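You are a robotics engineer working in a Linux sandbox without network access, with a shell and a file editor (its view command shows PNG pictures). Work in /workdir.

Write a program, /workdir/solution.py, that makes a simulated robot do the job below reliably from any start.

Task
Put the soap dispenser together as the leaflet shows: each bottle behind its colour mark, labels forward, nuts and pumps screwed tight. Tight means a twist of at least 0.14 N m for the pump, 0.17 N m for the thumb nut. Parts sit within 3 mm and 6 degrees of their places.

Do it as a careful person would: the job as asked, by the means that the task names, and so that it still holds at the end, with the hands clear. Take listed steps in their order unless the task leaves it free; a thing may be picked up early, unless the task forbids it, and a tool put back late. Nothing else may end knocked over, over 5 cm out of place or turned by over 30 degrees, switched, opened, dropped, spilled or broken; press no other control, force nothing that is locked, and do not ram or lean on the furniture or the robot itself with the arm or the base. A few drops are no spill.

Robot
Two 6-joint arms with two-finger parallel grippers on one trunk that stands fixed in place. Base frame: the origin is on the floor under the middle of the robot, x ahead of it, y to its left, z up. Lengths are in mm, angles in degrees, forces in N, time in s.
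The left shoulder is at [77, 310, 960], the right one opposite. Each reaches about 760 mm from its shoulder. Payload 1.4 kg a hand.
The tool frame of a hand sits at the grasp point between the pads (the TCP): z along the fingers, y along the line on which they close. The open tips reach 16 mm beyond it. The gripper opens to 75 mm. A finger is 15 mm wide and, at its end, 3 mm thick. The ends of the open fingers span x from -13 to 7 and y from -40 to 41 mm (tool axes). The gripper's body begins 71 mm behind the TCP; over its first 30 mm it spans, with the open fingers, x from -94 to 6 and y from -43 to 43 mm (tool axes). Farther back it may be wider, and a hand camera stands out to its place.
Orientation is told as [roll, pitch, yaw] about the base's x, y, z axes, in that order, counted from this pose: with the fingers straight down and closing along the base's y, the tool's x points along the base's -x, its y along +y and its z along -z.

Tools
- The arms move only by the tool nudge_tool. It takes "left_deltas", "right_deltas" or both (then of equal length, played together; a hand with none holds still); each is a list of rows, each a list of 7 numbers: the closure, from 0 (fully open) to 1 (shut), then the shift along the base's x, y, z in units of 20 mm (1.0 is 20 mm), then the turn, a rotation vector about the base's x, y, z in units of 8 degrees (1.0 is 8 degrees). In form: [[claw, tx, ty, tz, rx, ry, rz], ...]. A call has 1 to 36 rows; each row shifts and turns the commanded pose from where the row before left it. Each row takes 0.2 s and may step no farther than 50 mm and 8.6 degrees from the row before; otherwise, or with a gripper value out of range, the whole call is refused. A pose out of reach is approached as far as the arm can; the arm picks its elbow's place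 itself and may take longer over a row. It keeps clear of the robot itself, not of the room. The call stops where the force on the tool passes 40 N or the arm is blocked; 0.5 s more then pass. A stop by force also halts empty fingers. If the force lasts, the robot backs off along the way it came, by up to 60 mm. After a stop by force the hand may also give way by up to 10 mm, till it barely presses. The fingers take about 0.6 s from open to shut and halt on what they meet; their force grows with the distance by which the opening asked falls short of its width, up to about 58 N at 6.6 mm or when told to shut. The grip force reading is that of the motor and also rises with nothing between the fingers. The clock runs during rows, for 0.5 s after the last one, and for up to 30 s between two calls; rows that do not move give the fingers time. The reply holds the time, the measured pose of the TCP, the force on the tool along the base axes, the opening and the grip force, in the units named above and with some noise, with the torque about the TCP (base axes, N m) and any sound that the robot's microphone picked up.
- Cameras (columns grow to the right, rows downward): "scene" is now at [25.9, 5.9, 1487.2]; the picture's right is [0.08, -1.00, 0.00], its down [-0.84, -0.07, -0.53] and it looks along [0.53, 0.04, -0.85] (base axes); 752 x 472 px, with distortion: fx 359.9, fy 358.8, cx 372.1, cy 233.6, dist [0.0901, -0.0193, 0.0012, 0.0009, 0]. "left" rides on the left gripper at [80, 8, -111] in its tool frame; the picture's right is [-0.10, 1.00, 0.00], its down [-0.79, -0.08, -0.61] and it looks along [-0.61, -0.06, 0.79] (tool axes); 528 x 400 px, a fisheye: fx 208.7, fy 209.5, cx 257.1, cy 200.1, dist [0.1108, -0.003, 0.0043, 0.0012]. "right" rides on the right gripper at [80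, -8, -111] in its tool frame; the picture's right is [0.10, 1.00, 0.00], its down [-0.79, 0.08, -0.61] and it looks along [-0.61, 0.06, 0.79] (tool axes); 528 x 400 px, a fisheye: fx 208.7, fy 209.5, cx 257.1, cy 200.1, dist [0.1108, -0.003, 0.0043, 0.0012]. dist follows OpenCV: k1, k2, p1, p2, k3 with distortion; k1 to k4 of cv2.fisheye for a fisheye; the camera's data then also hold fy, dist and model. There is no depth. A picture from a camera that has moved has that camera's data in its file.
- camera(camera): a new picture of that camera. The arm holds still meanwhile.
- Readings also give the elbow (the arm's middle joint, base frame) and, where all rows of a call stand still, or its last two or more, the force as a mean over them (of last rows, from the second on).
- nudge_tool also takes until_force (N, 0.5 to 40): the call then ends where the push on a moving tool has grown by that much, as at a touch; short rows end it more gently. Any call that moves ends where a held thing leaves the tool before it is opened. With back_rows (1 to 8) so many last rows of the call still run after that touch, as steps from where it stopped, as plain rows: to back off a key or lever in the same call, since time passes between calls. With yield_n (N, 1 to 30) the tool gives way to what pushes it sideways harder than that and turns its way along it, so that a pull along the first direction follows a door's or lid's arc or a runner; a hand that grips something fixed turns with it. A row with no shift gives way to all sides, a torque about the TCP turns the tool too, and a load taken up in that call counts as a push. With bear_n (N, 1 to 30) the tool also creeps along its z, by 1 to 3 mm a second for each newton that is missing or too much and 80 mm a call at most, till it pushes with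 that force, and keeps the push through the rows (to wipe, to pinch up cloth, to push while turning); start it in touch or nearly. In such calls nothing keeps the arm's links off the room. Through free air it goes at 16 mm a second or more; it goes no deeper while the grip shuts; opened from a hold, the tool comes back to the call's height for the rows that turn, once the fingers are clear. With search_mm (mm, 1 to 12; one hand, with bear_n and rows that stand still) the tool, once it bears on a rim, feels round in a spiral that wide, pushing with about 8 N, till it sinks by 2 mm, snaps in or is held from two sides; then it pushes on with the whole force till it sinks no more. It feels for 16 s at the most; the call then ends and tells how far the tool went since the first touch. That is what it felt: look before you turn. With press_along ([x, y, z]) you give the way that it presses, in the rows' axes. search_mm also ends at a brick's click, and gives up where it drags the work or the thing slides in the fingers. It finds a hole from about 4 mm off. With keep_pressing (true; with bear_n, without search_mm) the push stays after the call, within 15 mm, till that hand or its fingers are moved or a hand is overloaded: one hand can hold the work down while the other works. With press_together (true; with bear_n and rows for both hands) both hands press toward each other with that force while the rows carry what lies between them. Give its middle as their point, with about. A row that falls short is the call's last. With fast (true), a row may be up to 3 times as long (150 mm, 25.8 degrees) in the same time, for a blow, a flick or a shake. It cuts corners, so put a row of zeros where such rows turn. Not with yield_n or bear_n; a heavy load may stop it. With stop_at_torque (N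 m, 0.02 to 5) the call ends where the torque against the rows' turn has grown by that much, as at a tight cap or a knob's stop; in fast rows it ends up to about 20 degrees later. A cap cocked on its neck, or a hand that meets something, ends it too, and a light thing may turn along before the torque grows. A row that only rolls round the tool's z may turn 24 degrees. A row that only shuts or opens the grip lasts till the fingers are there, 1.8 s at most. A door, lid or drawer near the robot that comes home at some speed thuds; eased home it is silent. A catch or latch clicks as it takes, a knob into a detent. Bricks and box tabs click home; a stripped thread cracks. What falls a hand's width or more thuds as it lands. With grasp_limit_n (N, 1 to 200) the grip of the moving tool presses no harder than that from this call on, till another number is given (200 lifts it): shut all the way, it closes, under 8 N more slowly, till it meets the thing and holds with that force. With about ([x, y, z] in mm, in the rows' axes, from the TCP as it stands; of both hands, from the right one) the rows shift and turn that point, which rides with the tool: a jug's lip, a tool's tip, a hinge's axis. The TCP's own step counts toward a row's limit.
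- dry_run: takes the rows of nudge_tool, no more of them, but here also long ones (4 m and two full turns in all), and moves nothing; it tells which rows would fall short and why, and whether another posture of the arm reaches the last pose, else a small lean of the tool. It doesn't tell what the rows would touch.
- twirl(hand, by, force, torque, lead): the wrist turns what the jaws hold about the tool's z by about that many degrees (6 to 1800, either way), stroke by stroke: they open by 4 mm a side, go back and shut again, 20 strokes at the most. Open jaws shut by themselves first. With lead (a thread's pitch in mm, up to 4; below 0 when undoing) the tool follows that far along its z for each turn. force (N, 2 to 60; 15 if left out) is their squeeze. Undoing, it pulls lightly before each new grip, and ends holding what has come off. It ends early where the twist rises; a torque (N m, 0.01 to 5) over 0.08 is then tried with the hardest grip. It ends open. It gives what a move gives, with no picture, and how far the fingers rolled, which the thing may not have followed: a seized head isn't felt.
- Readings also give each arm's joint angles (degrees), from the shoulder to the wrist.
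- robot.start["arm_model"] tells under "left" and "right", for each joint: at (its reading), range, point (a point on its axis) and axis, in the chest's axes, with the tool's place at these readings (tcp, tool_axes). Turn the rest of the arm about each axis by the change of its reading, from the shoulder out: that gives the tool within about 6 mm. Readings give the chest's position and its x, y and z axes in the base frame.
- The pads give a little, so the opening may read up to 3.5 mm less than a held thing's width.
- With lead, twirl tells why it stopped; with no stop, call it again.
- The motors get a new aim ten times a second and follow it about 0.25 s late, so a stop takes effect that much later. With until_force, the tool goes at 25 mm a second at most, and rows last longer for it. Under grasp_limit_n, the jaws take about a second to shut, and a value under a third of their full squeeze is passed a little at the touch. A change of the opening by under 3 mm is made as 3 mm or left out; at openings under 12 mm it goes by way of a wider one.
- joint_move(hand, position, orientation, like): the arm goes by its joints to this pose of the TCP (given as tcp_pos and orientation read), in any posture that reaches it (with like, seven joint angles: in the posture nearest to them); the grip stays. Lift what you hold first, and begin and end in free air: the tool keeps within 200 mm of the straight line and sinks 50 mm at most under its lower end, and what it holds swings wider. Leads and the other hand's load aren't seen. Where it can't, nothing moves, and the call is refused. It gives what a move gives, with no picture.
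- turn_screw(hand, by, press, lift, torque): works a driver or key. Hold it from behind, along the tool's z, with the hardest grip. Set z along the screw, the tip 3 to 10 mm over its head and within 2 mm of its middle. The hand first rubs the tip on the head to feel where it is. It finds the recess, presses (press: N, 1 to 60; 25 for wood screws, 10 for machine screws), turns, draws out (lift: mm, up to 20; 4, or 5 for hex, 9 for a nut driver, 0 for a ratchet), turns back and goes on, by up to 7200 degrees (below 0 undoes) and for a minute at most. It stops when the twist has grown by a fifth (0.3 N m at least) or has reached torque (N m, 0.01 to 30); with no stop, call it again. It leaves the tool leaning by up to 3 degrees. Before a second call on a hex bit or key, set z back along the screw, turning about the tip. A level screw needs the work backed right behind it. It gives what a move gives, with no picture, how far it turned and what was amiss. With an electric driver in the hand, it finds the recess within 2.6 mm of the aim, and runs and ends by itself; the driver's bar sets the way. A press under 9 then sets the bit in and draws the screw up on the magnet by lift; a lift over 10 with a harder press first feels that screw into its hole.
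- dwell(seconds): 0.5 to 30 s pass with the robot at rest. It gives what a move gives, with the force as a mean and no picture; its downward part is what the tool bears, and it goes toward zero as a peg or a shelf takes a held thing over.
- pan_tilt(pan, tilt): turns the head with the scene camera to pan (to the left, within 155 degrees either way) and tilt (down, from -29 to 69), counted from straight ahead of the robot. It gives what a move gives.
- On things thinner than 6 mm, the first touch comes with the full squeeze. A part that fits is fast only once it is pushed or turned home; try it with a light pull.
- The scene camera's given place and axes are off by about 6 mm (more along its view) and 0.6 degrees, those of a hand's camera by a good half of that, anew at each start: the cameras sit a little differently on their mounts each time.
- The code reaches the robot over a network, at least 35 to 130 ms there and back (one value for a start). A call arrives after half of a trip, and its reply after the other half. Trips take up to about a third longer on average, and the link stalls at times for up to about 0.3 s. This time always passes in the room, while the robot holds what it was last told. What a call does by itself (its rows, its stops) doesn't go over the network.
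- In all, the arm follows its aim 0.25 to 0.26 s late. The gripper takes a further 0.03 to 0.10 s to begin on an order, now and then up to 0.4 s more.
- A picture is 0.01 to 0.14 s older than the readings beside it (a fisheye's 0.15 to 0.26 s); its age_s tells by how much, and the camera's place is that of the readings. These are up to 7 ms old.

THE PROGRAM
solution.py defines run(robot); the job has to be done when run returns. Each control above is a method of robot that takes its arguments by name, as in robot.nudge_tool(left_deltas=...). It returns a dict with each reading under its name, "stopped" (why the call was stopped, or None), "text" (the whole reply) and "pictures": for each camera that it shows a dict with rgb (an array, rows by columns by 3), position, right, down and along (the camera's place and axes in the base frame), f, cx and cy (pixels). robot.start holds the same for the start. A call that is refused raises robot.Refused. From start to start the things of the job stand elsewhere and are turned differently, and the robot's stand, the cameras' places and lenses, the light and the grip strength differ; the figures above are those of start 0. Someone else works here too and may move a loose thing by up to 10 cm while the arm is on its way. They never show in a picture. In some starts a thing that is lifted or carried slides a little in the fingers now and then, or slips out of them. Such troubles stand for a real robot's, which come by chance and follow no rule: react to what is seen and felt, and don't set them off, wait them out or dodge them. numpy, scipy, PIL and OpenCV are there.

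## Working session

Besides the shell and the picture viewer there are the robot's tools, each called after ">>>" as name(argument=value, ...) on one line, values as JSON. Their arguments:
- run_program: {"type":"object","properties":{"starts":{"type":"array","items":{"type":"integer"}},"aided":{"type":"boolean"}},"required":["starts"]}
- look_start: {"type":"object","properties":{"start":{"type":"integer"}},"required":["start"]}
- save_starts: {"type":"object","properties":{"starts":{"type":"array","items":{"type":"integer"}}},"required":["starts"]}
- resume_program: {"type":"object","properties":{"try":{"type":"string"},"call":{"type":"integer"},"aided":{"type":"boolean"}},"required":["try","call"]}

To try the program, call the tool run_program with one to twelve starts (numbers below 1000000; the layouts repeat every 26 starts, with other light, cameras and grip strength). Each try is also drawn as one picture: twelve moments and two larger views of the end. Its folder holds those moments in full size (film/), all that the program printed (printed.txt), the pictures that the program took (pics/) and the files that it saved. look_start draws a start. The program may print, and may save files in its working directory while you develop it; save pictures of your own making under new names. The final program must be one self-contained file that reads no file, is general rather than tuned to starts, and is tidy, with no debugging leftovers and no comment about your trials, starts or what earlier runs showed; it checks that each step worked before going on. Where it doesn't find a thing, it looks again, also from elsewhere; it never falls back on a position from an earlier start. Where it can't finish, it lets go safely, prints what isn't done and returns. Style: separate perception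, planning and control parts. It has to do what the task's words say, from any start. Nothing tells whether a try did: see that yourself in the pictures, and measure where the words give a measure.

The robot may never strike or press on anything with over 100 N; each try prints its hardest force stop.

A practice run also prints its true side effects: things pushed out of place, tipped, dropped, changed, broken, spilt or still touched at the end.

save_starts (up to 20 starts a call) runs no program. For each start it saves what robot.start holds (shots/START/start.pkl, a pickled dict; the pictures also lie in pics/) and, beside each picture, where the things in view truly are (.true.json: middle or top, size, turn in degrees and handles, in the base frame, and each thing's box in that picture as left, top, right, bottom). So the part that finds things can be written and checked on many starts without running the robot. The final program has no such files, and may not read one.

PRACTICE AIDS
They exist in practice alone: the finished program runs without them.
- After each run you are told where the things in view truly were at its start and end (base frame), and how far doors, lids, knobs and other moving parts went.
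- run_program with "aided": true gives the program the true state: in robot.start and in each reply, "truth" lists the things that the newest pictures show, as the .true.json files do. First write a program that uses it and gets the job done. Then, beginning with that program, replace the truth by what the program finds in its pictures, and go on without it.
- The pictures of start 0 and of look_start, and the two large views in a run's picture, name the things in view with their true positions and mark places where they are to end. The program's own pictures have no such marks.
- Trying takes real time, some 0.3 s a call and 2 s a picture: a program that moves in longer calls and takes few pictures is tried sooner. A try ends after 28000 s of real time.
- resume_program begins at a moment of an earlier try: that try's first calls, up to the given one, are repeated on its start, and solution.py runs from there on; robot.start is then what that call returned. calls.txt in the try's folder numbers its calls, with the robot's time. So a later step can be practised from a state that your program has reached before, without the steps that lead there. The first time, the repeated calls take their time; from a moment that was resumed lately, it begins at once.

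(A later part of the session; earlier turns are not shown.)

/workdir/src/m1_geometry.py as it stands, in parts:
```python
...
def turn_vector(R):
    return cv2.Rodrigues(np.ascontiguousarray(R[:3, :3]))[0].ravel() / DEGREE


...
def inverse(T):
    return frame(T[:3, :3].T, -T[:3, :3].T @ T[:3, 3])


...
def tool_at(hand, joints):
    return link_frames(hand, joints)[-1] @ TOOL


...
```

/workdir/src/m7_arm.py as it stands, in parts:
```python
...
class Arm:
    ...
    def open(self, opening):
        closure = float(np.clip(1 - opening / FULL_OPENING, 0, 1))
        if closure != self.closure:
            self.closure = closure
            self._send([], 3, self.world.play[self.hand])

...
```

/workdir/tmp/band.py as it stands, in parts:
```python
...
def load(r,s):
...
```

```bash
cd /workdir && cat > tmp/band3.py <<'E'
exec(open('/workdir/tmp/band.py').read().split("if __name__")[0])
r,s,h,a,b=sys.argv[1],int(sys.argv[2]),sys.argv[3],int(sys.argv[4]),int(sys.argv[5])
for d in load(r,s):
    if d['h']==h and a<=d['n']<=b:
        C=tool_at(h,d['path'][-1]);T=tool_at(h,d['q'])
        print(d['n'],len(d['path'])-1,'%.1f'%d['cl'],(d['path'][-1]-d['q']).round(1),(C[:3,3]-T[:3,3]).round(0),turn_vector(C@inverse(T)).round(0),d['q'].round(0))
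E
python3 tmp/band3.py 024 32 left 698 730; grep -rn "commanded" runs/*/printed.txt | grep -v "stopped in row" | head -3 | cut -c1-300
```

```text
698 4 1.0 [ 0.1  2.8 -1.1 -1.1 -0.6 -1.6] [  5.  -4. -10.] [ 0.  1. -2.] [-37.  14. 111.  44.   7.  44.]
699 4 1.0 [ 0.1  3.  -1.3 -0.9 -0.7 -1.6] [  5.  -4. -11.] [ 0.  1. -2.] [-37.  14. 111.  42.   5.  31.]
700 4 1.0 [ 0.1  2.9 -1.2 -0.9 -0.8 -1.6] [  5.  -4. -10.] [ 0.  1. -2.] [-38.  14. 111.  41.   3.  19.]
701 4 1.0 [ 0.2  2.9 -1.2 -0.8 -1.  -1.8] [  5.  -4. -10.] [ 0.  1. -2.] [-38.  14. 111.  41.   1.   7.]
702 4 1.0 [ 0.2  2.9 -1.2 -0.9 -1.  -1.8] [  5.  -4. -11.] [ 0.  1. -2.] [-39.  14. 111.  41.  -1.  -6.]
703 4 1.0 [ 0.2  2.9 -1.2  1.1 -1.  -1.7] [ -1.   0. -11.] [ 1.  2. -2.] [-39.  14. 111.  41.  -3. -18.]
704 4 1.0 [ 0.1  2.9 -1.2  1.2 -1.1 -2.6] [ -2.   0. -11.] [ 1.  2. -3.] [-40.  14. 111.  42.  -5. -30.]
705 4 1.0 [ 0.1  2.9 -1.2  1.3 -1.2 -1.6] [ -3.  -1. -11.] [ 1.  3. -2.] [-40.  14. 111.  43.  -7. -43.]
706 4 1.0 [ 0.2  2.9 -1.2  1.5 -1.3 -1.8] [ -3.   0. -11.] [ 1.  3. -2.] [-40.  14. 111.  45.  -8. -56.]
707 4 1.0 [ 0.3  2.9 -1.2  1.6 -1.4 -1.8] [ -3.   0. -11.] [ 1.  3. -2.] [-41.  14. 111.  47.  -9. -69.]
708 4 1.0 [ 0.2  2.7 -3.5  1.4 -1.3 -1.8] [  7. -10.  -1.] [-1.  1. -2.] [-41.  14. 111.  49. -10. -82.]
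709 4 1.0 [ 0.2  2.7 -3.3  1.3 -1.  -2.2] [ 7. -9. -1.] [-1.  1. -2.] [-41.  14. 111.  51. -10. -95.]
710 4 1.0 [ 0.9  2.7 -3.4  1.5  0.3 -3. ] [13. -3. -1.] [ 1.  0. -2.] [ -40.   14.  111.   53.   -9. -107.]
711 3 1.0 [ 0.8  2.7 -3.4  1.5  0.4 -3.2] [12. -3. -1.] [ 1. -0. -2.] [ -40.   14.  111.   54.   -9. -110.]
712 4 1.0 [ 0.9  3.  -3.7 -0.5  0.7 -0.3] [20. -7. -0.] [-0. -1.  1.] [ -40.   14.  111.   54.   -9. -109.]
713 3 0.4 [ 0.8  2.6 -3.7  0.6  0.4 -0.4] [16. -5.  1.] [-0. -1.  0.] [ -40.   15.  111.   53.   -9. -109.]
715 7 0.4 [ 1.   0.8 -3.9  1.8 -1.  -1.6] [11. -6. 13.] [-2. -1. -1.] [ -40.   11.  105.   62.   -9. -112.]
716 28 0.4 [ 0.7  1.  -3.4  1.   0.9  0.5] [14. -2. 10.] [-0. -2.  1.] [-36.  11. 105.  55.   9.  64.]
718 9 0.4 [ 0.2  3.5 -0.2 -2.6  0.9  0.1] [  8.  -1. -18.] [1. 0. 0.] [-37.  13. 110.  48.   9.  65.]
719 3 1.0 [ 0.3  2.7 -1.3 -0.5  0.8  0.1] [ 7. -0. -9.] [1. 0. 0.] [-37.  14. 111.  46.   9.  65.]
720 4 1.0 [ 0.1  3.  -0.8 -1.7 -0.9 -5.1] [  4.  -2. -13.] [ 1.  1. -5.] [-37.  14. 112.  45.   8.  56.]
721 4 1.0 [-0.1  3.1 -0.8 -1.7 -1.1 -6.9] [  3.  -2. -13.] [ 1.  1. -7.] [-37.  14. 112.  44.   7.  50.]
722 4 1.0 [-0.1  3.3 -0.6  1.   0.7 -0.2] [ -4.   5. -16.] [ 3.  3. -0.] [-37.  14. 112.  44.   8.  51.]
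723 3 0.4 [-0.6  3.5 -0.4 -0.7 -0.2 -0.1] [ -3.  -3. -17.] [ 1.  2. -1.] [-36.  14. 111.  45.   9.  51.]
725 8 0.4 [ 0.4  4.  -8.1  6.2  0.5  0.1] [13. -4. 14.] [2. 1. 1.] [-36.   8. 108.  51.   9.  51.]
726 3 0.2 [ 0.4  4.  -8.   6.   0.6  0.1] [13. -4. 14.] [2. 1. 1.] [-36.   8. 108.  51.   9.  51.]
727 30 0.2 [-1.7  4.4 -4.8  5.  -0.1  0.7] [ 6. -6. -3.] [-3.  4. -1.] [ 39.  11. 137.  24.   0.  53.]
729 9 0.2 [-1.9  4.  -4.8  5.4  0.1  1.9] [ 6. -7. -3.] [-3.  4.  0.] [ 39.  15. 137.  21.   0.  52.]
730 9 0.2 [-2.   4.2 -4.8  5.3 -0.5  1.5] [ 7. -9. -3.] [-3.  3. -1.] [ 39.  15. 136.  21.   1.  53.]
```

```bash
cd /workdir && python3 tmp/band3.py 024 30 left 165 192; python3 - <<'E'
import pickle
L=pickle.load(open('/workdir/runs/024_start32/log.pkl','rb'))
print({k:v for k,v in L[724][3].items() if k!='truth'})
E
grep -rhE "^(Stopped|stopped|Note|note|.*short|.*reach)" runs/0[01]*/printed.txt | cut -c1-260 | sort | uniq -c | sort -rn | head -8
```

```text
165 3 0.4 [-0.  -0.7  0.4  0.3  0.2  0.8] [-1. -3.  1.] [-0. -0.  1.] [63.  2. 98. 63.  0. -1.]
168 36 0.4 [-0.4 -1.1  1.2 -2.3 -0.6  0.9] [ 2. -8.  4.] [-2. -1.  1.] [-41.  50.  49.  82.   8. 113.]
169 2 0.4 [-0.4 -1.   1.1 -1.2 -0.6  0.7] [-1. -5.  4.] [-1. -1.  0.] [-41.  50.  50.  81.   8. 114.]
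171 9 0.4 [ 0.3 -1.4  0.1 -0.4 -0.6  1. ] [ 3. -2. 11.] [-2. -1.  1.] [-41.  50.  52.  79.   8. 113.]
172 9 0.4 [ 0.3 -1.5  0.2 -0.4 -0.7  1. ] [ 3. -1. 12.] [-2. -1.  1.] [-41.  50.  51.  79.   8. 113.]
174 5 0.4 [-0.3 -1.4  0.7 -0.7  0.4 -0.4] [-0. -2.  8.] [-1. -1. -1.] [-41.  50.  55.  76.   8. 113.]
175 3 1.0 [-0.4 -1.3  0.4 -0.5  0.4  0. ] [ 0. -3.  9.] [-1. -1. -0.] [-41.  50.  55.  75.   8. 113.]
176 15 1.0 [-0.3  1.2  0.3 -0.3 -0.4 -0.8] [ -4.  -1. -11.] [ 1.  1. -1.] [-42.  50.  56.  61.   3.  24.]
177 15 1.0 [-0.4  1.2  0.4  0.8  0.1 -0.7] [ -7.   3. -12.] [ 2.  2. -1.] [-44.  50.  56.  66. -11. -63.]
178 9 1.0 [ 0.1  1.2  0.3  0.7  0.8 -0.3] [ -2.   6. -11.] [ 2.  1. -0.] [ -43.   50.   56.   75.  -11. -114.]
179 3 0.4 [ 0.1  1.2  0.3  0.6  0.7 -0.1] [ -3.   6. -11.] [ 2.  1. -0.] [ -43.   50.   56.   75.  -10. -115.]
181 34 0.4 [-0.2  1.2 -0.6  0.2 -0.5  1.1] [-1. -3. -7.] [0. 1. 1.] [-41.  50.  54.  76.   8. 113.]
182 3 1.0 [-0.3  1.2 -0.4 -0.3 -0.3  1. ] [-0. -4. -7.] [-0.  0.  1.] [-41.  50.  54.  76.   8. 113.]
183 16 1.0 [-0.4 -0.6  0.3 -0.5 -0.1 -0.8] [-1. -3.  3.] [-0. -1. -1.] [-42.  49.  56.  61.   3.  24.]
184 15 1.0 [-0.5 -0.2 -0.2  0.9  0.4 -0.7] [-4. -0.  2.] [ 1. -0. -1.] [-44.  49.  56.  66. -11. -63.]
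185 9 1.0 [ 0.1 -0.1 -0.4  0.8  0.9 -0.5] [1. 3. 3.] [ 1. -0. -0.] [ -43.   49.   56.   75.  -11. -114.]
186 3 0.4 [ 0.1 -0.2 -0.3  0.6  0.7 -0.3] [1. 2. 3.] [ 0. -0. -0.] [ -43.   49.   56.   75.  -11. -114.]
188 34 0.4 [-0.2 -0.1 -0.2 -0.1 -0.6  1.1] [-1. -3.  1.] [-1.  0.  1.] [-41.  49.  54.  76.   8. 113.]
189 3 1.0 [-0.1 -0.1  0.4 -0.5 -0.6  0.8] [-1. -3. -0.] [-1.  0.  1.] [-41.  49.  54.  76.   8. 114.]
190 4 1.0 [-0.3 -1.3 -0.9  0.2 -0.5  0.9] [ 1. -6. 15.] [-2. -1.  1.] [-41.  49.  53.  76.   8. 114.]
191 3 0.8 [-0.3 -1.2 -0.9  0.1 -0.3  0.8] [ 1. -6. 15.] [-2. -1.  0.] [-41.  49.  53.  76.   8. 114.]
192 7 0.8 [ 0.1  1.2 -0.4  3.6 -0.4  0.8] [-10.   9. -10.] [2. 4. 1.] [-41.  51.  38.  84.   8. 114.]
{'stopped': None, 'time_s': 1704.1, 'left_tcp_pos': [324.3, 100.7, 925.5], 'left_orientation': [-5.1, -15.2, 16.8], 'left_force': [-1.0, -0.2, -2.3], 'left_mean force': [-0.68, -0.3, -2.26], 'left_wrist_torque': [0.0, -0.02, -0.02], 'left_gripper_width': 45.8, 'left_grasp_force': 0.1, 'left_joint angles': [35.6, 7.6, 0.0, 108.3, 50.7, 98.8, 50.7], 'left_elbow': [105.1, 268.0, 1221.9], 'right_tcp_pos': [195.6, -557.2, 991.5], 'right_orientation': [-1.0, -13.9, -63.4], 'right_force': [-0.3, -0.2, -0.8], 'right_mean force': [0.64, -0.46, 0.0], 'right_wrist_torque': [-0.01, 0.01, -0.02], 'right_gripper_width': 46.1, 'right_grasp_force': 0.1, 'right_joint angles': [-61.7, 0.8, 0.0, 100.4, 64.9, 91.4, 1.7], 'right_elbow': [70.8, -320.9, 1224.0], "left joints allow a turn about the tool's z of": [180.0, -60.0], 'chest position': [0.0, -0.0, 960.0], 'chest axes': [[1.0, 0.0, 0.0], [0.0, 1.0, 0.0], [0.0, 0.0, 1.0]], 'head pan, tilt': [12.0, 58.0]}
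      1 {'stopped': None, 'text': 'left hand would fall short: row 2 (row 2: joint 4 at its end (1 is at the shoulder); short by 338.0 mm and 0.0 degrees; no clear posture reaches the last pose from here)', 'left hand would fall short': 'row 2 (row 2: joint 4 at its e
```

```bash
cd /workdir && ls && wc -l src/*.py && cat mk.sh ck.sh && cat tmp/x.py && df -h . | tail -1
```

```text
ck.sh
dev
mk.sh
pics
runs
shots
solution.py
src
start0
tmp
   179 src/m1_geometry.py
   238 src/m2_shapes.py
   173 src/m3_vision.py
   262 src/m4_world.py
   223 src/m5_finder.py
   283 src/m6_plan.py
   126 src/m7_arm.py
   302 src/m8_hands.py
   326 src/m9_job.py
  2112 total
#!/bin/bash
# mk.sh experiment.py : build an experimental solution.py
cd /workdir; cat src/m*.py tmp/devtools.py "$@" > solution.py
#!/bin/bash
# ck.sh checkpoint.pkl -> tmp/blob.py
python3 -c "
import base64,zlib,sys
print('BLOB=',repr(base64.b64encode(zlib.compress(open('$1','rb').read()))))" > /workdir/tmp/blob.py
TRIES=3
/dev/vda        252G  3.7G   78G   5% /
```

```bash
cd /workdir && cat src/m1_geometry.py src/m2_shapes.py
```

```text
"""Put the soap dispenser together.

The file has four parts: geometry, perception, control and planning. Lengths are in mm, angles
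in degrees, and a pose is a 4 x 4 matrix.

Perception matches outline models of the parts to the pictures. One Kalman filter holds the
parts' poses together with the errors of both arms and all three cameras, so every picture also
calibrates the robot. Control moves the soft arms with their joint friction allowed for. Planning
picks grasps and places within reach, goes through the leaflet's steps and checks each of them.
"""
import contextlib
import copy
from collections import namedtuple

import cv2
import numpy as np


class Trouble(Exception):
    """A step did not work out."""


# ==================================================================================================
# Geometry
# ==================================================================================================

AXES = np.eye(3)
DEGREE = np.pi / 180


def rotation(vector):
    return cv2.Rodrigues(np.asarray(vector, float) * DEGREE)[0]


def turn_vector(R):
    return cv2.Rodrigues(np.ascontiguousarray(R[:3, :3]))[0].ravel() / DEGREE


def frame(R=AXES, t=(0, 0, 0)):
    T = np.eye(4)
    T[:3, :3], T[:3, 3] = R, t
    return T


def moved(x=0.0, y=0.0, z=0.0):
    return frame(t=(x, y, z))


def turned(x=0.0, y=0.0, z=0.0):
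    return frame(rotation((x, y, z)))


def upright(x, y, z, yaw=0.0):
    return frame(rotation((0, 0, yaw)), (x, y, z))


def inverse(T):
    return frame(T[:3, :3].T, -T[:3, :3].T @ T[:3, 3])


def carry(T, points):
    return np.asarray(points, float) @ T[:3, :3].T + T[:3, 3]


def blend(A, B, share):
    """The pose that lies this share of the way from A to B."""
    R = rotation(share * turn_vector(B[:3, :3] @ A[:3, :3].T)) @ A[:3, :3]
    return frame(R, A[:3, 3] + share * (B[:3, 3] - A[:3, 3]))


def about(point, T):
    """A turn made about a point instead of the origin."""
    return moved(*point) @ T @ inverse(moved(*point))


def heading(T):
    return np.arctan2(T[1, 0], T[0, 0]) / DEGREE


def lean(T):
    """The angle between a pose's z axis and the vertical."""
    return np.arccos(min(1.0, abs(T[2, 2]))) / DEGREE


def wrap(angle, period=360.0):
    return (angle + period / 2) % period - period / 2


def length(v):
    return np.linalg.norm(v, axis=-1)


def grid(*axes):
    return np.stack(np.meshgrid(*axes, indexing="ij"), -1).reshape(-1, len(axes)).astype(float)


def eased(count):
    """Shares of a move, one for each row, that start and end gently."""
    t = np.arange(1, count + 1) / count
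    return 0.4 * t + 0.6 * t * t * (3 - 2 * t)


# The six joints are: swing, shoulder, elbow, wrist pitch, wrist roll and spin.
SIDE = {"left": 1.0, "right": -1.0}
LOWEST = np.array([-140.0, -88, 30, -88, -88, -118])
HIGHEST = np.array([140.0, 118, 172, 88, 88, 118])
LINKS = (((0, 0, 0), 2, 0), ((20, 0, 0), 1, 0), ((0, 0, 264), 1, -90),
         ((245, 0, 60), 1, -90), ((0, 0, -74), 0, 0), ((0, 0, 0), 2, 0))
MASSES = ((1, 1.4, (0, 0, 130)), (2, 1.0, (120, 0, 50)), (3, 0.45, (0, 0, -55)), (5, 1.0, (-5, 0, -65)))
DOWN = frame(np.diag([-1.0, 1.0, -1.0]))
TOOL = moved(-44, 0, -166.3) @ DOWN


def shoulder(hand):
    return np.array([60.0, 300 * SIDE[hand], 960.0])


def bearing(hand, point):
    """The direction in which a point lies from a shoulder."""
    x, y = np.subtract(point[:2], shoulder(hand)[:2])
    return np.arctan2(y, x) / DEGREE


def nearest_hand(point):
    return "left" if point[1] > 0 else "right"


def link_frames(hand, joints):
    frames = [moved(*shoulder(hand))]
    for (offset, axis, zero), angle in zip(LINKS, joints):
        frames.append(frames[-1] @ frame(rotation(AXES[axis] * (angle + zero)), offset))
    return frames[1:]


def tool_at(hand, joints):
    return link_frames(hand, joints)[-1] @ TOOL


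def joints_at(hand, pose):
    """The joint angles for a tool pose. Out of reach, the elbow's angle falls below its range."""
    wrist = moved(*-shoulder(hand)) @ pose @ inverse(TOOL)
    swing = np.arctan2(wrist[1, 3], wrist[0, 3]) / DEGREE
    B = turned(z=-swing) @ wrist
    pitch, roll, spin = np.array([np.arctan2(B[0, 2], B[2, 2]), np.arcsin(np.clip(-B[1, 2], -1, 1)),
                                  np.arctan2(B[1, 0], B[1, 1])]) / DEGREE
    x, _, z = B[:3, 3] - (20, 0, 0) + rotation((0, pitch, 0)) @ (0, 0, 74)
    upper, fore = 264.0, np.hypot(245, 60)
    bend = np.arccos(np.clip((x * x + z * z - upper ** 2 - fore ** 2) / (2 * upper * fore), -1, 1))
    lift = (np.arctan2(x, z) - np.arctan2(fore * np.sin(bend), upper + fore * np.cos(bend))) / DEGREE
    elbow = (bend + np.arctan2(60, 245)) / DEGREE
    return np.array([swing, lift, elbow, pitch - lift - elbow + 180, roll, spin])


def joint_axes(frames):
    """A point on each joint's axis, and its direction."""
    return (np.array([T[:3, 3] for T in frames]),
            np.array([T[:3, link[1]] for T, link in zip(frames, LINKS)]))


def weight_torques(frames):
    """The torque (N m) that the arm's own weight puts on each joint."""
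    points, axes = joint_axes(frames)
    torques = np.zeros(6)
    for link, mass, middle in MASSES:
        lever = carry(frames[link], middle) - points
        torques[:link + 1] += (mass * 9.81e-3 * (lever[:, 0] * axes[:, 1] - lever[:, 1] * axes[:, 0]))[:link + 1]
    return torques


def joint_room(joints):
    """How far the joint nearest to an end of its range is from that end."""
    return min((joints - LOWEST).min(), (HIGHEST - joints).min())


def read_pose(reply, hand):
    roll, pitch, yaw = reply[hand + "_orientation"]
    return moved(*reply[hand + "_tcp_pos"]) @ turned(z=yaw) @ turned(y=pitch) @ turned(x=roll) @ DOWN


# ==================================================================================================
# Perception: what the parts look like
# ==================================================================================================

TABLE = 740.0                               # height of the table top
BOARD = (110.0, 160.0, 9.0)                 # half sizes and thickness of the two boards
BASE = (120.0, 62.0, 12.0)                  # the same of the holder's base; its front is its -y side
ROW, PITCH, POST = 22.0, 56.0, 108.0        # y of the row of pockets, their spacing, x of the posts
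POCKET, WALL_TOP = 25.3, 39.2               # half width and height of a pocket
POST_TOP, STUD_TOP = 103.0, 116.5
PAN_Y, RIM = -33.0, (81.2, 21.3, 16.0)      # middle, inner half sizes and top of the drip pan's rim
BOTTLE_HALF, SHOULDER, NECK, BOTTLE_TOP = 23.8, 89.8, 10.8, 114.4
PLATE = (118.9, 21.0, 4.0)
NUT, NUT_TOP = 12.2, 15.2
PAN = (79.7, 19.6, 17.0)
COLLAR, COLLAR_TOP, PUMP_TOP, TUBE = 14.8, 20.7, 44.6, 60.0   # counted from the collar's lower rim
RAILS, RACK_TOP = 21.0, 81.0                # heights over the table at which plate and pumps wait

FINGER_LINES = (((7.6, 1.35, 15.8), (8.0, 6.6, -14.5), (8.05, 23.5, -55.2), (7.3, 24.2, -61.6),
                 (-42.8, 1.3, -27.0), (-6.35, -0.7, 13.3)),
                ((7.5, 2.2, 15.3), (8.15, 7.1, -14.5), (7.5, 22.8, -50.9), (4.5, 25.0, -66.5),
                 (-43.7, 1.7, -28.0), (-3.7, -0.5, 15.1)))


class Shape:
    """A part as sample points on its edges, and as solids that hide what lies behind them.

    An edge sample has a tangent, the normals of its two faces (zero for an edge that shows from
    every side), a rounding radius, a weight, and a weight for when it shows as a mere crease.
    The patches are points that show the part's paint. A turn by the period leaves its outline alike.
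    """

    def __init__(self, spacing, paint=None, patches=None, period=360.0):
        self.spacing, self.paint, self.patches, self.period = spacing, paint, patches, period
        self.boxes, self.cylinders = [], []
        self.rows = np.zeros((0, 15))

    def _add(self, points, *columns):
        one = np.ones((len(points), 1))
        self.rows = np.vstack([self.rows, np.hstack([points] + [one * c for c in columns])])

    def _shares(self, span, least=1):
        count = max(least, round(span / self.spacing))
        return (np.arange(count)[:, None] + 0.5) / count

    def line(self, a, b, weight=1.0, faces=np.zeros((2, 3)), radius=0.0, crease=1.0, trim=1.5):
        a, b, trim = np.array(a, float), np.array(b, float), trim + radius
        tangent, span = (b - a) / length(b - a), length(b - a) - 2 * trim
        self._add(a + tangent * (trim + span * self._shares(span)), tangent, *faces, radius, weight, crease)

    def rectangle(self, x0, x1, y0, y1, z, weight=1.0, up=0, **style):
        corners = [(x0, y0, z), (x1, y0, z), (x1, y1, z), (x0, y1, z), (x0, y0, z)]
        for a, b, side in zip(corners, corners[1:], (-AXES[1], AXES[0], AXES[1], -AXES[0])):
            self.line(a, b, weight, (side * abs(up), AXES[2] * up), **style)

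    def circle(self, x, y, size, z, weight=1.0, up=0, radius=0.0, crease=1.0):
        angles = 2 * np.pi * self._shares(4 * np.pi * size, 10)
        out = np.hstack([np.cos(angles), np.sin(angles), 0 * angles])
        self._add(size * out + (x, y, z), np.cross(AXES[2], out), out * abs(up), AXES[2] * up,
                  radius, weight, crease)

    def box(self, x0, x1, y0, y1, z0, z1):
        self.boxes.append(np.array([(x0, y0, z0), (x1, y1, z1)]))

    def block(self, x0, x1, y0, y1, z0, z1, foot=1.0, **style):
        self.box(x0, x1, y0, y1, z0, z1)
        self.rectangle(x0, x1, y0, y1, z1, 1.0, 1, **style)
        self.rectangle(x0, x1, y0, y1, z0, foot, -1, **style)
        if z1 - z0 > 20:
            for x, side_x in ((x0, -AXES[0]), (x1, AXES[0])):
                for y, side_y in ((y0, -AXES[1]), (y1, AXES[1])):
                    self.line((x, y, z0), (x, y, z1), 1.0, (side_x, side_y), **style)

    def cylinder(self, x, y, size, z0, z1, weight=1.0):
        self.cylinders.append((x, y, size, z0, z1))
        points = (x, y, z0 + 1) + AXES[2] * (z1 - z0 - 2) * self._shares(2 * (z1 - z0 - 2))
        for sense in (-1, 1):
            self._add(points, sense * AXES[2], np.zeros(6), -size, weight, 1.0)

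    def edges(self, eye):
        """The points, tangents and weights of the edges that show from this place."""
        points, tangents, A, B = (self.rows[:, i:i + 3] for i in (0, 3, 6, 9))
        radius, weight, crease = self.rows[:, 12:].T
        cores = points - radius[:, None] * (A + B)
        sight = eye - cores
        out = np.cross(tangents, sight)
        distance = length(out) + 1e-9
        out *= (np.where((out * (A + B)).sum(1) < 0, -1, 1) / distance)[:, None]
        inward = np.cross(out, tangents)
        inward *= np.sign((inward * sight).sum(1))[:, None]
        near = np.minimum(abs(radius) / distance, 0.9)[:, None]
        out = out * np.sqrt(1 - near ** 2) + near * inward
        a, b = (A * sight).sum(1) > 0, (B * sight).sum(1) > 0
        seen = cores + abs(radius)[:, None] * np.where((a & b)[:, None], (A + B) * 0.707, out)
        weight = weight * np.where(A.any(1), np.where(a & b, crease, a | b), distance > 1.3 * abs(radius))
        keep = (weight > 0) & ~self.hides(eye, np.where((radius < 0)[:, None], seen, points))
        return seen[keep], tangents[keep], weight[keep]

    def hides(self, eye, points, grow=-0.15):
        """Which of the sight lines from the eye to these points pass through the part."""
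        rays = points - eye
        rays = np.where(abs(rays) < 1e-9, 1e-9, rays)
        hidden = np.zeros(len(points), bool)
        for low, high in self.boxes:
            a, b = (low - grow - eye) / rays, (high + grow - eye) / rays
            enter, leave = np.minimum(a, b).max(1), np.maximum(a, b).min(1)
            hidden |= (enter < leave) & (leave > 0) & (enter < 1)
        flat = (rays[:, :2] ** 2).sum(1)
        for x, y, size, z0, z1 in self.cylinders:
            off = eye[:2] - (x, y)
            along = rays[:, :2] @ off
            root = np.sqrt(np.maximum(along ** 2 - flat * (off @ off - (size + grow) ** 2), 0))
            a, b = (z0 - grow - eye[2]) / rays[:, 2], (z1 + grow - eye[2]) / rays[:, 2]
            enter = np.maximum((-along - root) / flat, np.minimum(a, b))
            leave = np.minimum((root - along) / flat, np.maximum(a, b))
            hidden |= (enter < leave) & (leave > 0) & (enter < 1)
        return hidden

    def gap(self, points):
        """How far these points lie outside the part (negative: inside)."""
        gaps = [np.full(len(points), np.inf)]
        beyond = [np.maximum(low - points, points - high) for low, high in self.boxes]
        beyond += [np.c_[length(points[:, :2] - (x, y)) - size, np.maximum(z0 - points[:, 2], points[:, 2] - z1)]
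                   for x, y, size, z0, z1 in self.cylinders]
        gaps += [length(np.maximum(d, 0)) + np.minimum(d.max(1), 0) for d in beyond]
        return np.min(gaps, 0)


def holder_shape():
    shape = Shape(4, "grey", grid(np.linspace(-100, 100, 4), [-48, -20, 54], [BASE[2]]))
    floor, x, y = 10.7, 84.65, 28.7
    shape.block(-118.55, 118.55, -60.4, 60.4, 0, floor, foot=0.5, crease=0.7)
    shape.rectangle(-x, x, ROW - y, ROW + y, WALL_TOP, 0.5)
    shape.rectangle(-RIM[0], RIM[0], PAN_Y - RIM[1], PAN_Y + RIM[1], RIM[2] - 1, 0.3)
    for middle in (-PITCH, 0, PITCH):
        shape.rectangle(middle - POCKET, middle + POCKET, ROW - POCKET, ROW + POCKET, WALL_TOP)
    for side in (-1, 1):
        shape.box(-x, x, *sorted((ROW + side * POCKET, ROW + side * y)), floor, WALL_TOP)
        shape.box(-x, x, *sorted(PAN_Y + side * (RIM[1] + np.array([0, 3]))), floor, RIM[2] - 1)
        shape.box(*sorted((side * RIM[0], side * x)), PAN_Y - RIM[1], PAN_Y + RIM[1], floor, RIM[2] - 1)
        for wall in ((POCKET, PITCH - POCKET), (PITCH + POCKET, x)):
            shape.box(*sorted(side * np.array(wall)), ROW - y, ROW + y, floor, WALL_TOP)
        for corner in (ROW - y, ROW + y):
            shape.line((side * x, corner, floor), (side * x, corner, WALL_TOP), 0.5)
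        for size, z0, z1 in ((5.9, floor, POST_TOP), (2.65, POST_TOP, STUD_TOP)):
            shape.cylinder(side * POST, ROW, size, z0, z1, 0.5)
            shape.circle(side * POST, ROW, size, z1)
        shape.circle(side * POST, ROW, 5.9, floor)
    return shape


def bottle_shape(paint):
    shape, half = Shape(3, paint, grid([-15, 15], [-15, 15], [SHOULDER - 8, SHOULDER]), 90), BOTTLE_HALF
    shape.block(-half, half, -half, half, 0.55, SHOULDER, radius=4.2, crease=0.25)
    shape.cylinder(0, 0, NECK, SHOULDER, BOTTLE_TOP)
    shape.circle(0, 0, NECK, BOTTLE_TOP, 0.7, 1, crease=0.6)
    shape.circle(0, 0, 7.8, BOTTLE_TOP)
    shape.circle(0, 0, NECK, SHOULDER, 0.4)
    return shape


def plate_shape():
    shape, (x, y, z) = Shape(3, "grey", grid([-88, -28, 28, 88], [-10, 10], [PLATE[2]]), 180), PLATE
    shape.box(-x, x, -y, y, 0, z)
    shape.rectangle(-x, x, -y, y, z)
    for middle, size in ((-POST, 3.5), (-PITCH, 12.3), (0, 12.3), (PITCH, 12.3), (POST, 3.5)):
        shape.circle(middle, 0, size, z)
    return shape


def nut_shape():
    shape = Shape(2.5, "brass", grid([-5, 5], [-5, 5], [NUT_TOP - 2]), 1)
    shape.cylinder(0, 0, NUT, 3.9, NUT_TOP)
    shape.circle(0, 0, NUT, NUT_TOP)
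    shape.circle(0, 0, NUT, 3.9, 0.5)
    shape.circle(0, 0, 3.0, NUT_TOP)
    return shape


def pan_shape():
    shape, (x, y, z) = Shape(3, "black", grid(np.linspace(-68, 68, 5), [-9, 9], [PAN[2] - 4]), 180), PAN
    shape.block(-x, x, -y, y, 2.2, z, crease=0.2, trim=5)
    return shape


def pump_shape():
    """The nozzle points along -y."""
    shape = Shape(2.5, "black", grid([-6, 6], [-6, 6], [6, 12]))
    shape.cylinder(0, 0, 2.4, -TUBE, 0, 0.5)
    shape.cylinder(0, 0, COLLAR, 0, COLLAR_TOP)
    shape.circle(0, 0, COLLAR, 0, 1.0, -1)
    shape.circle(0, 0, COLLAR, COLLAR_TOP, 1.0, 1, radius=1.0, crease=0.3)
    shape.cylinder(0, 0, 5.0, COLLAR_TOP, 34.7)
    shape.cylinder(0, 0, 9.8, 34.7, PUMP_TOP)
    shape.circle(0, 0, 9.8, 34.7, 1.0, -1, radius=1.0, crease=0.3)
    shape.circle(0, 0, 9.8, PUMP_TOP, 1.0, 1, radius=1.0, crease=0.5)
    shape.block(-3.05, 3.05, -25.5, -8.8, 37, 44, radius=0.8, crease=0.3)
    return shape


def board_shape(rack=False):
    patches = grid([-85, 0, 85], [-135, -45, 45, 135], [BOARD[2]])
    shape, (x, y, z) = Shape(8, "grey", patches, 360 if rack else 180), BOARD
    shape.block(-x, x, -y, y, 0, z, foot=0.5, radius=2.5, crease=0.5)
    if rack:
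        shape.block(-99.8, 99.8, 94.5, 134.5, 75.8, RACK_TOP, foot=0.5)
        shape.box(-99.8, -95, 94.5, 134.5, z, 75.8)
        shape.box(95, 99.8, 94.5, 134.5, z, 75.8)
    return shape


MARKS = {"orange bottle": -PITCH, "green bottle": PITCH, "white bottle": 0.0}     # x of each colour mark
NUTS, PUMPS = ("first nut", "second nut"), ("first pump", "second pump", "third pump")
THINGS = {                # the shape of each thing and the heights at which it may stand (None: on the ground)
    "holder": (holder_shape(), (TABLE,)),
    "pump board": (board_shape(rack=True), (TABLE,)),
    "bottle board": (board_shape(), (TABLE,)),
    "plate": (plate_shape(), (TABLE + RAILS, None)),
    "pan": (pan_shape(), (None,)),
    **{name: (pump_shape(), (TABLE + RACK_TOP,)) for name in PUMPS},
    **{name: (bottle_shape(name.split()[0]), (None,)) for name in MARKS},
    **{name: (nut_shape(), (None,)) for name in NUTS}}


def finger_corners(hand, opening):
    """Both fingers' outlines as the hand's camera sees them, in the tool frame."""
    return [(np.array(corners) + (0, opening / 2, 0)) * (1, side * SIDE[hand], 1)
            for corners, side in zip(FINGER_LINES, (-1, 1))]


def finger_shape(hand, opening):
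    shape = Shape(2.5)
    for corners in finger_corners(hand, opening):
        for i in (0, 1, 2, 4) if opening > 25 else (0, 1, 2):
            shape.line(corners[i], corners[i + 1], trim=1.0)
    return shape
```

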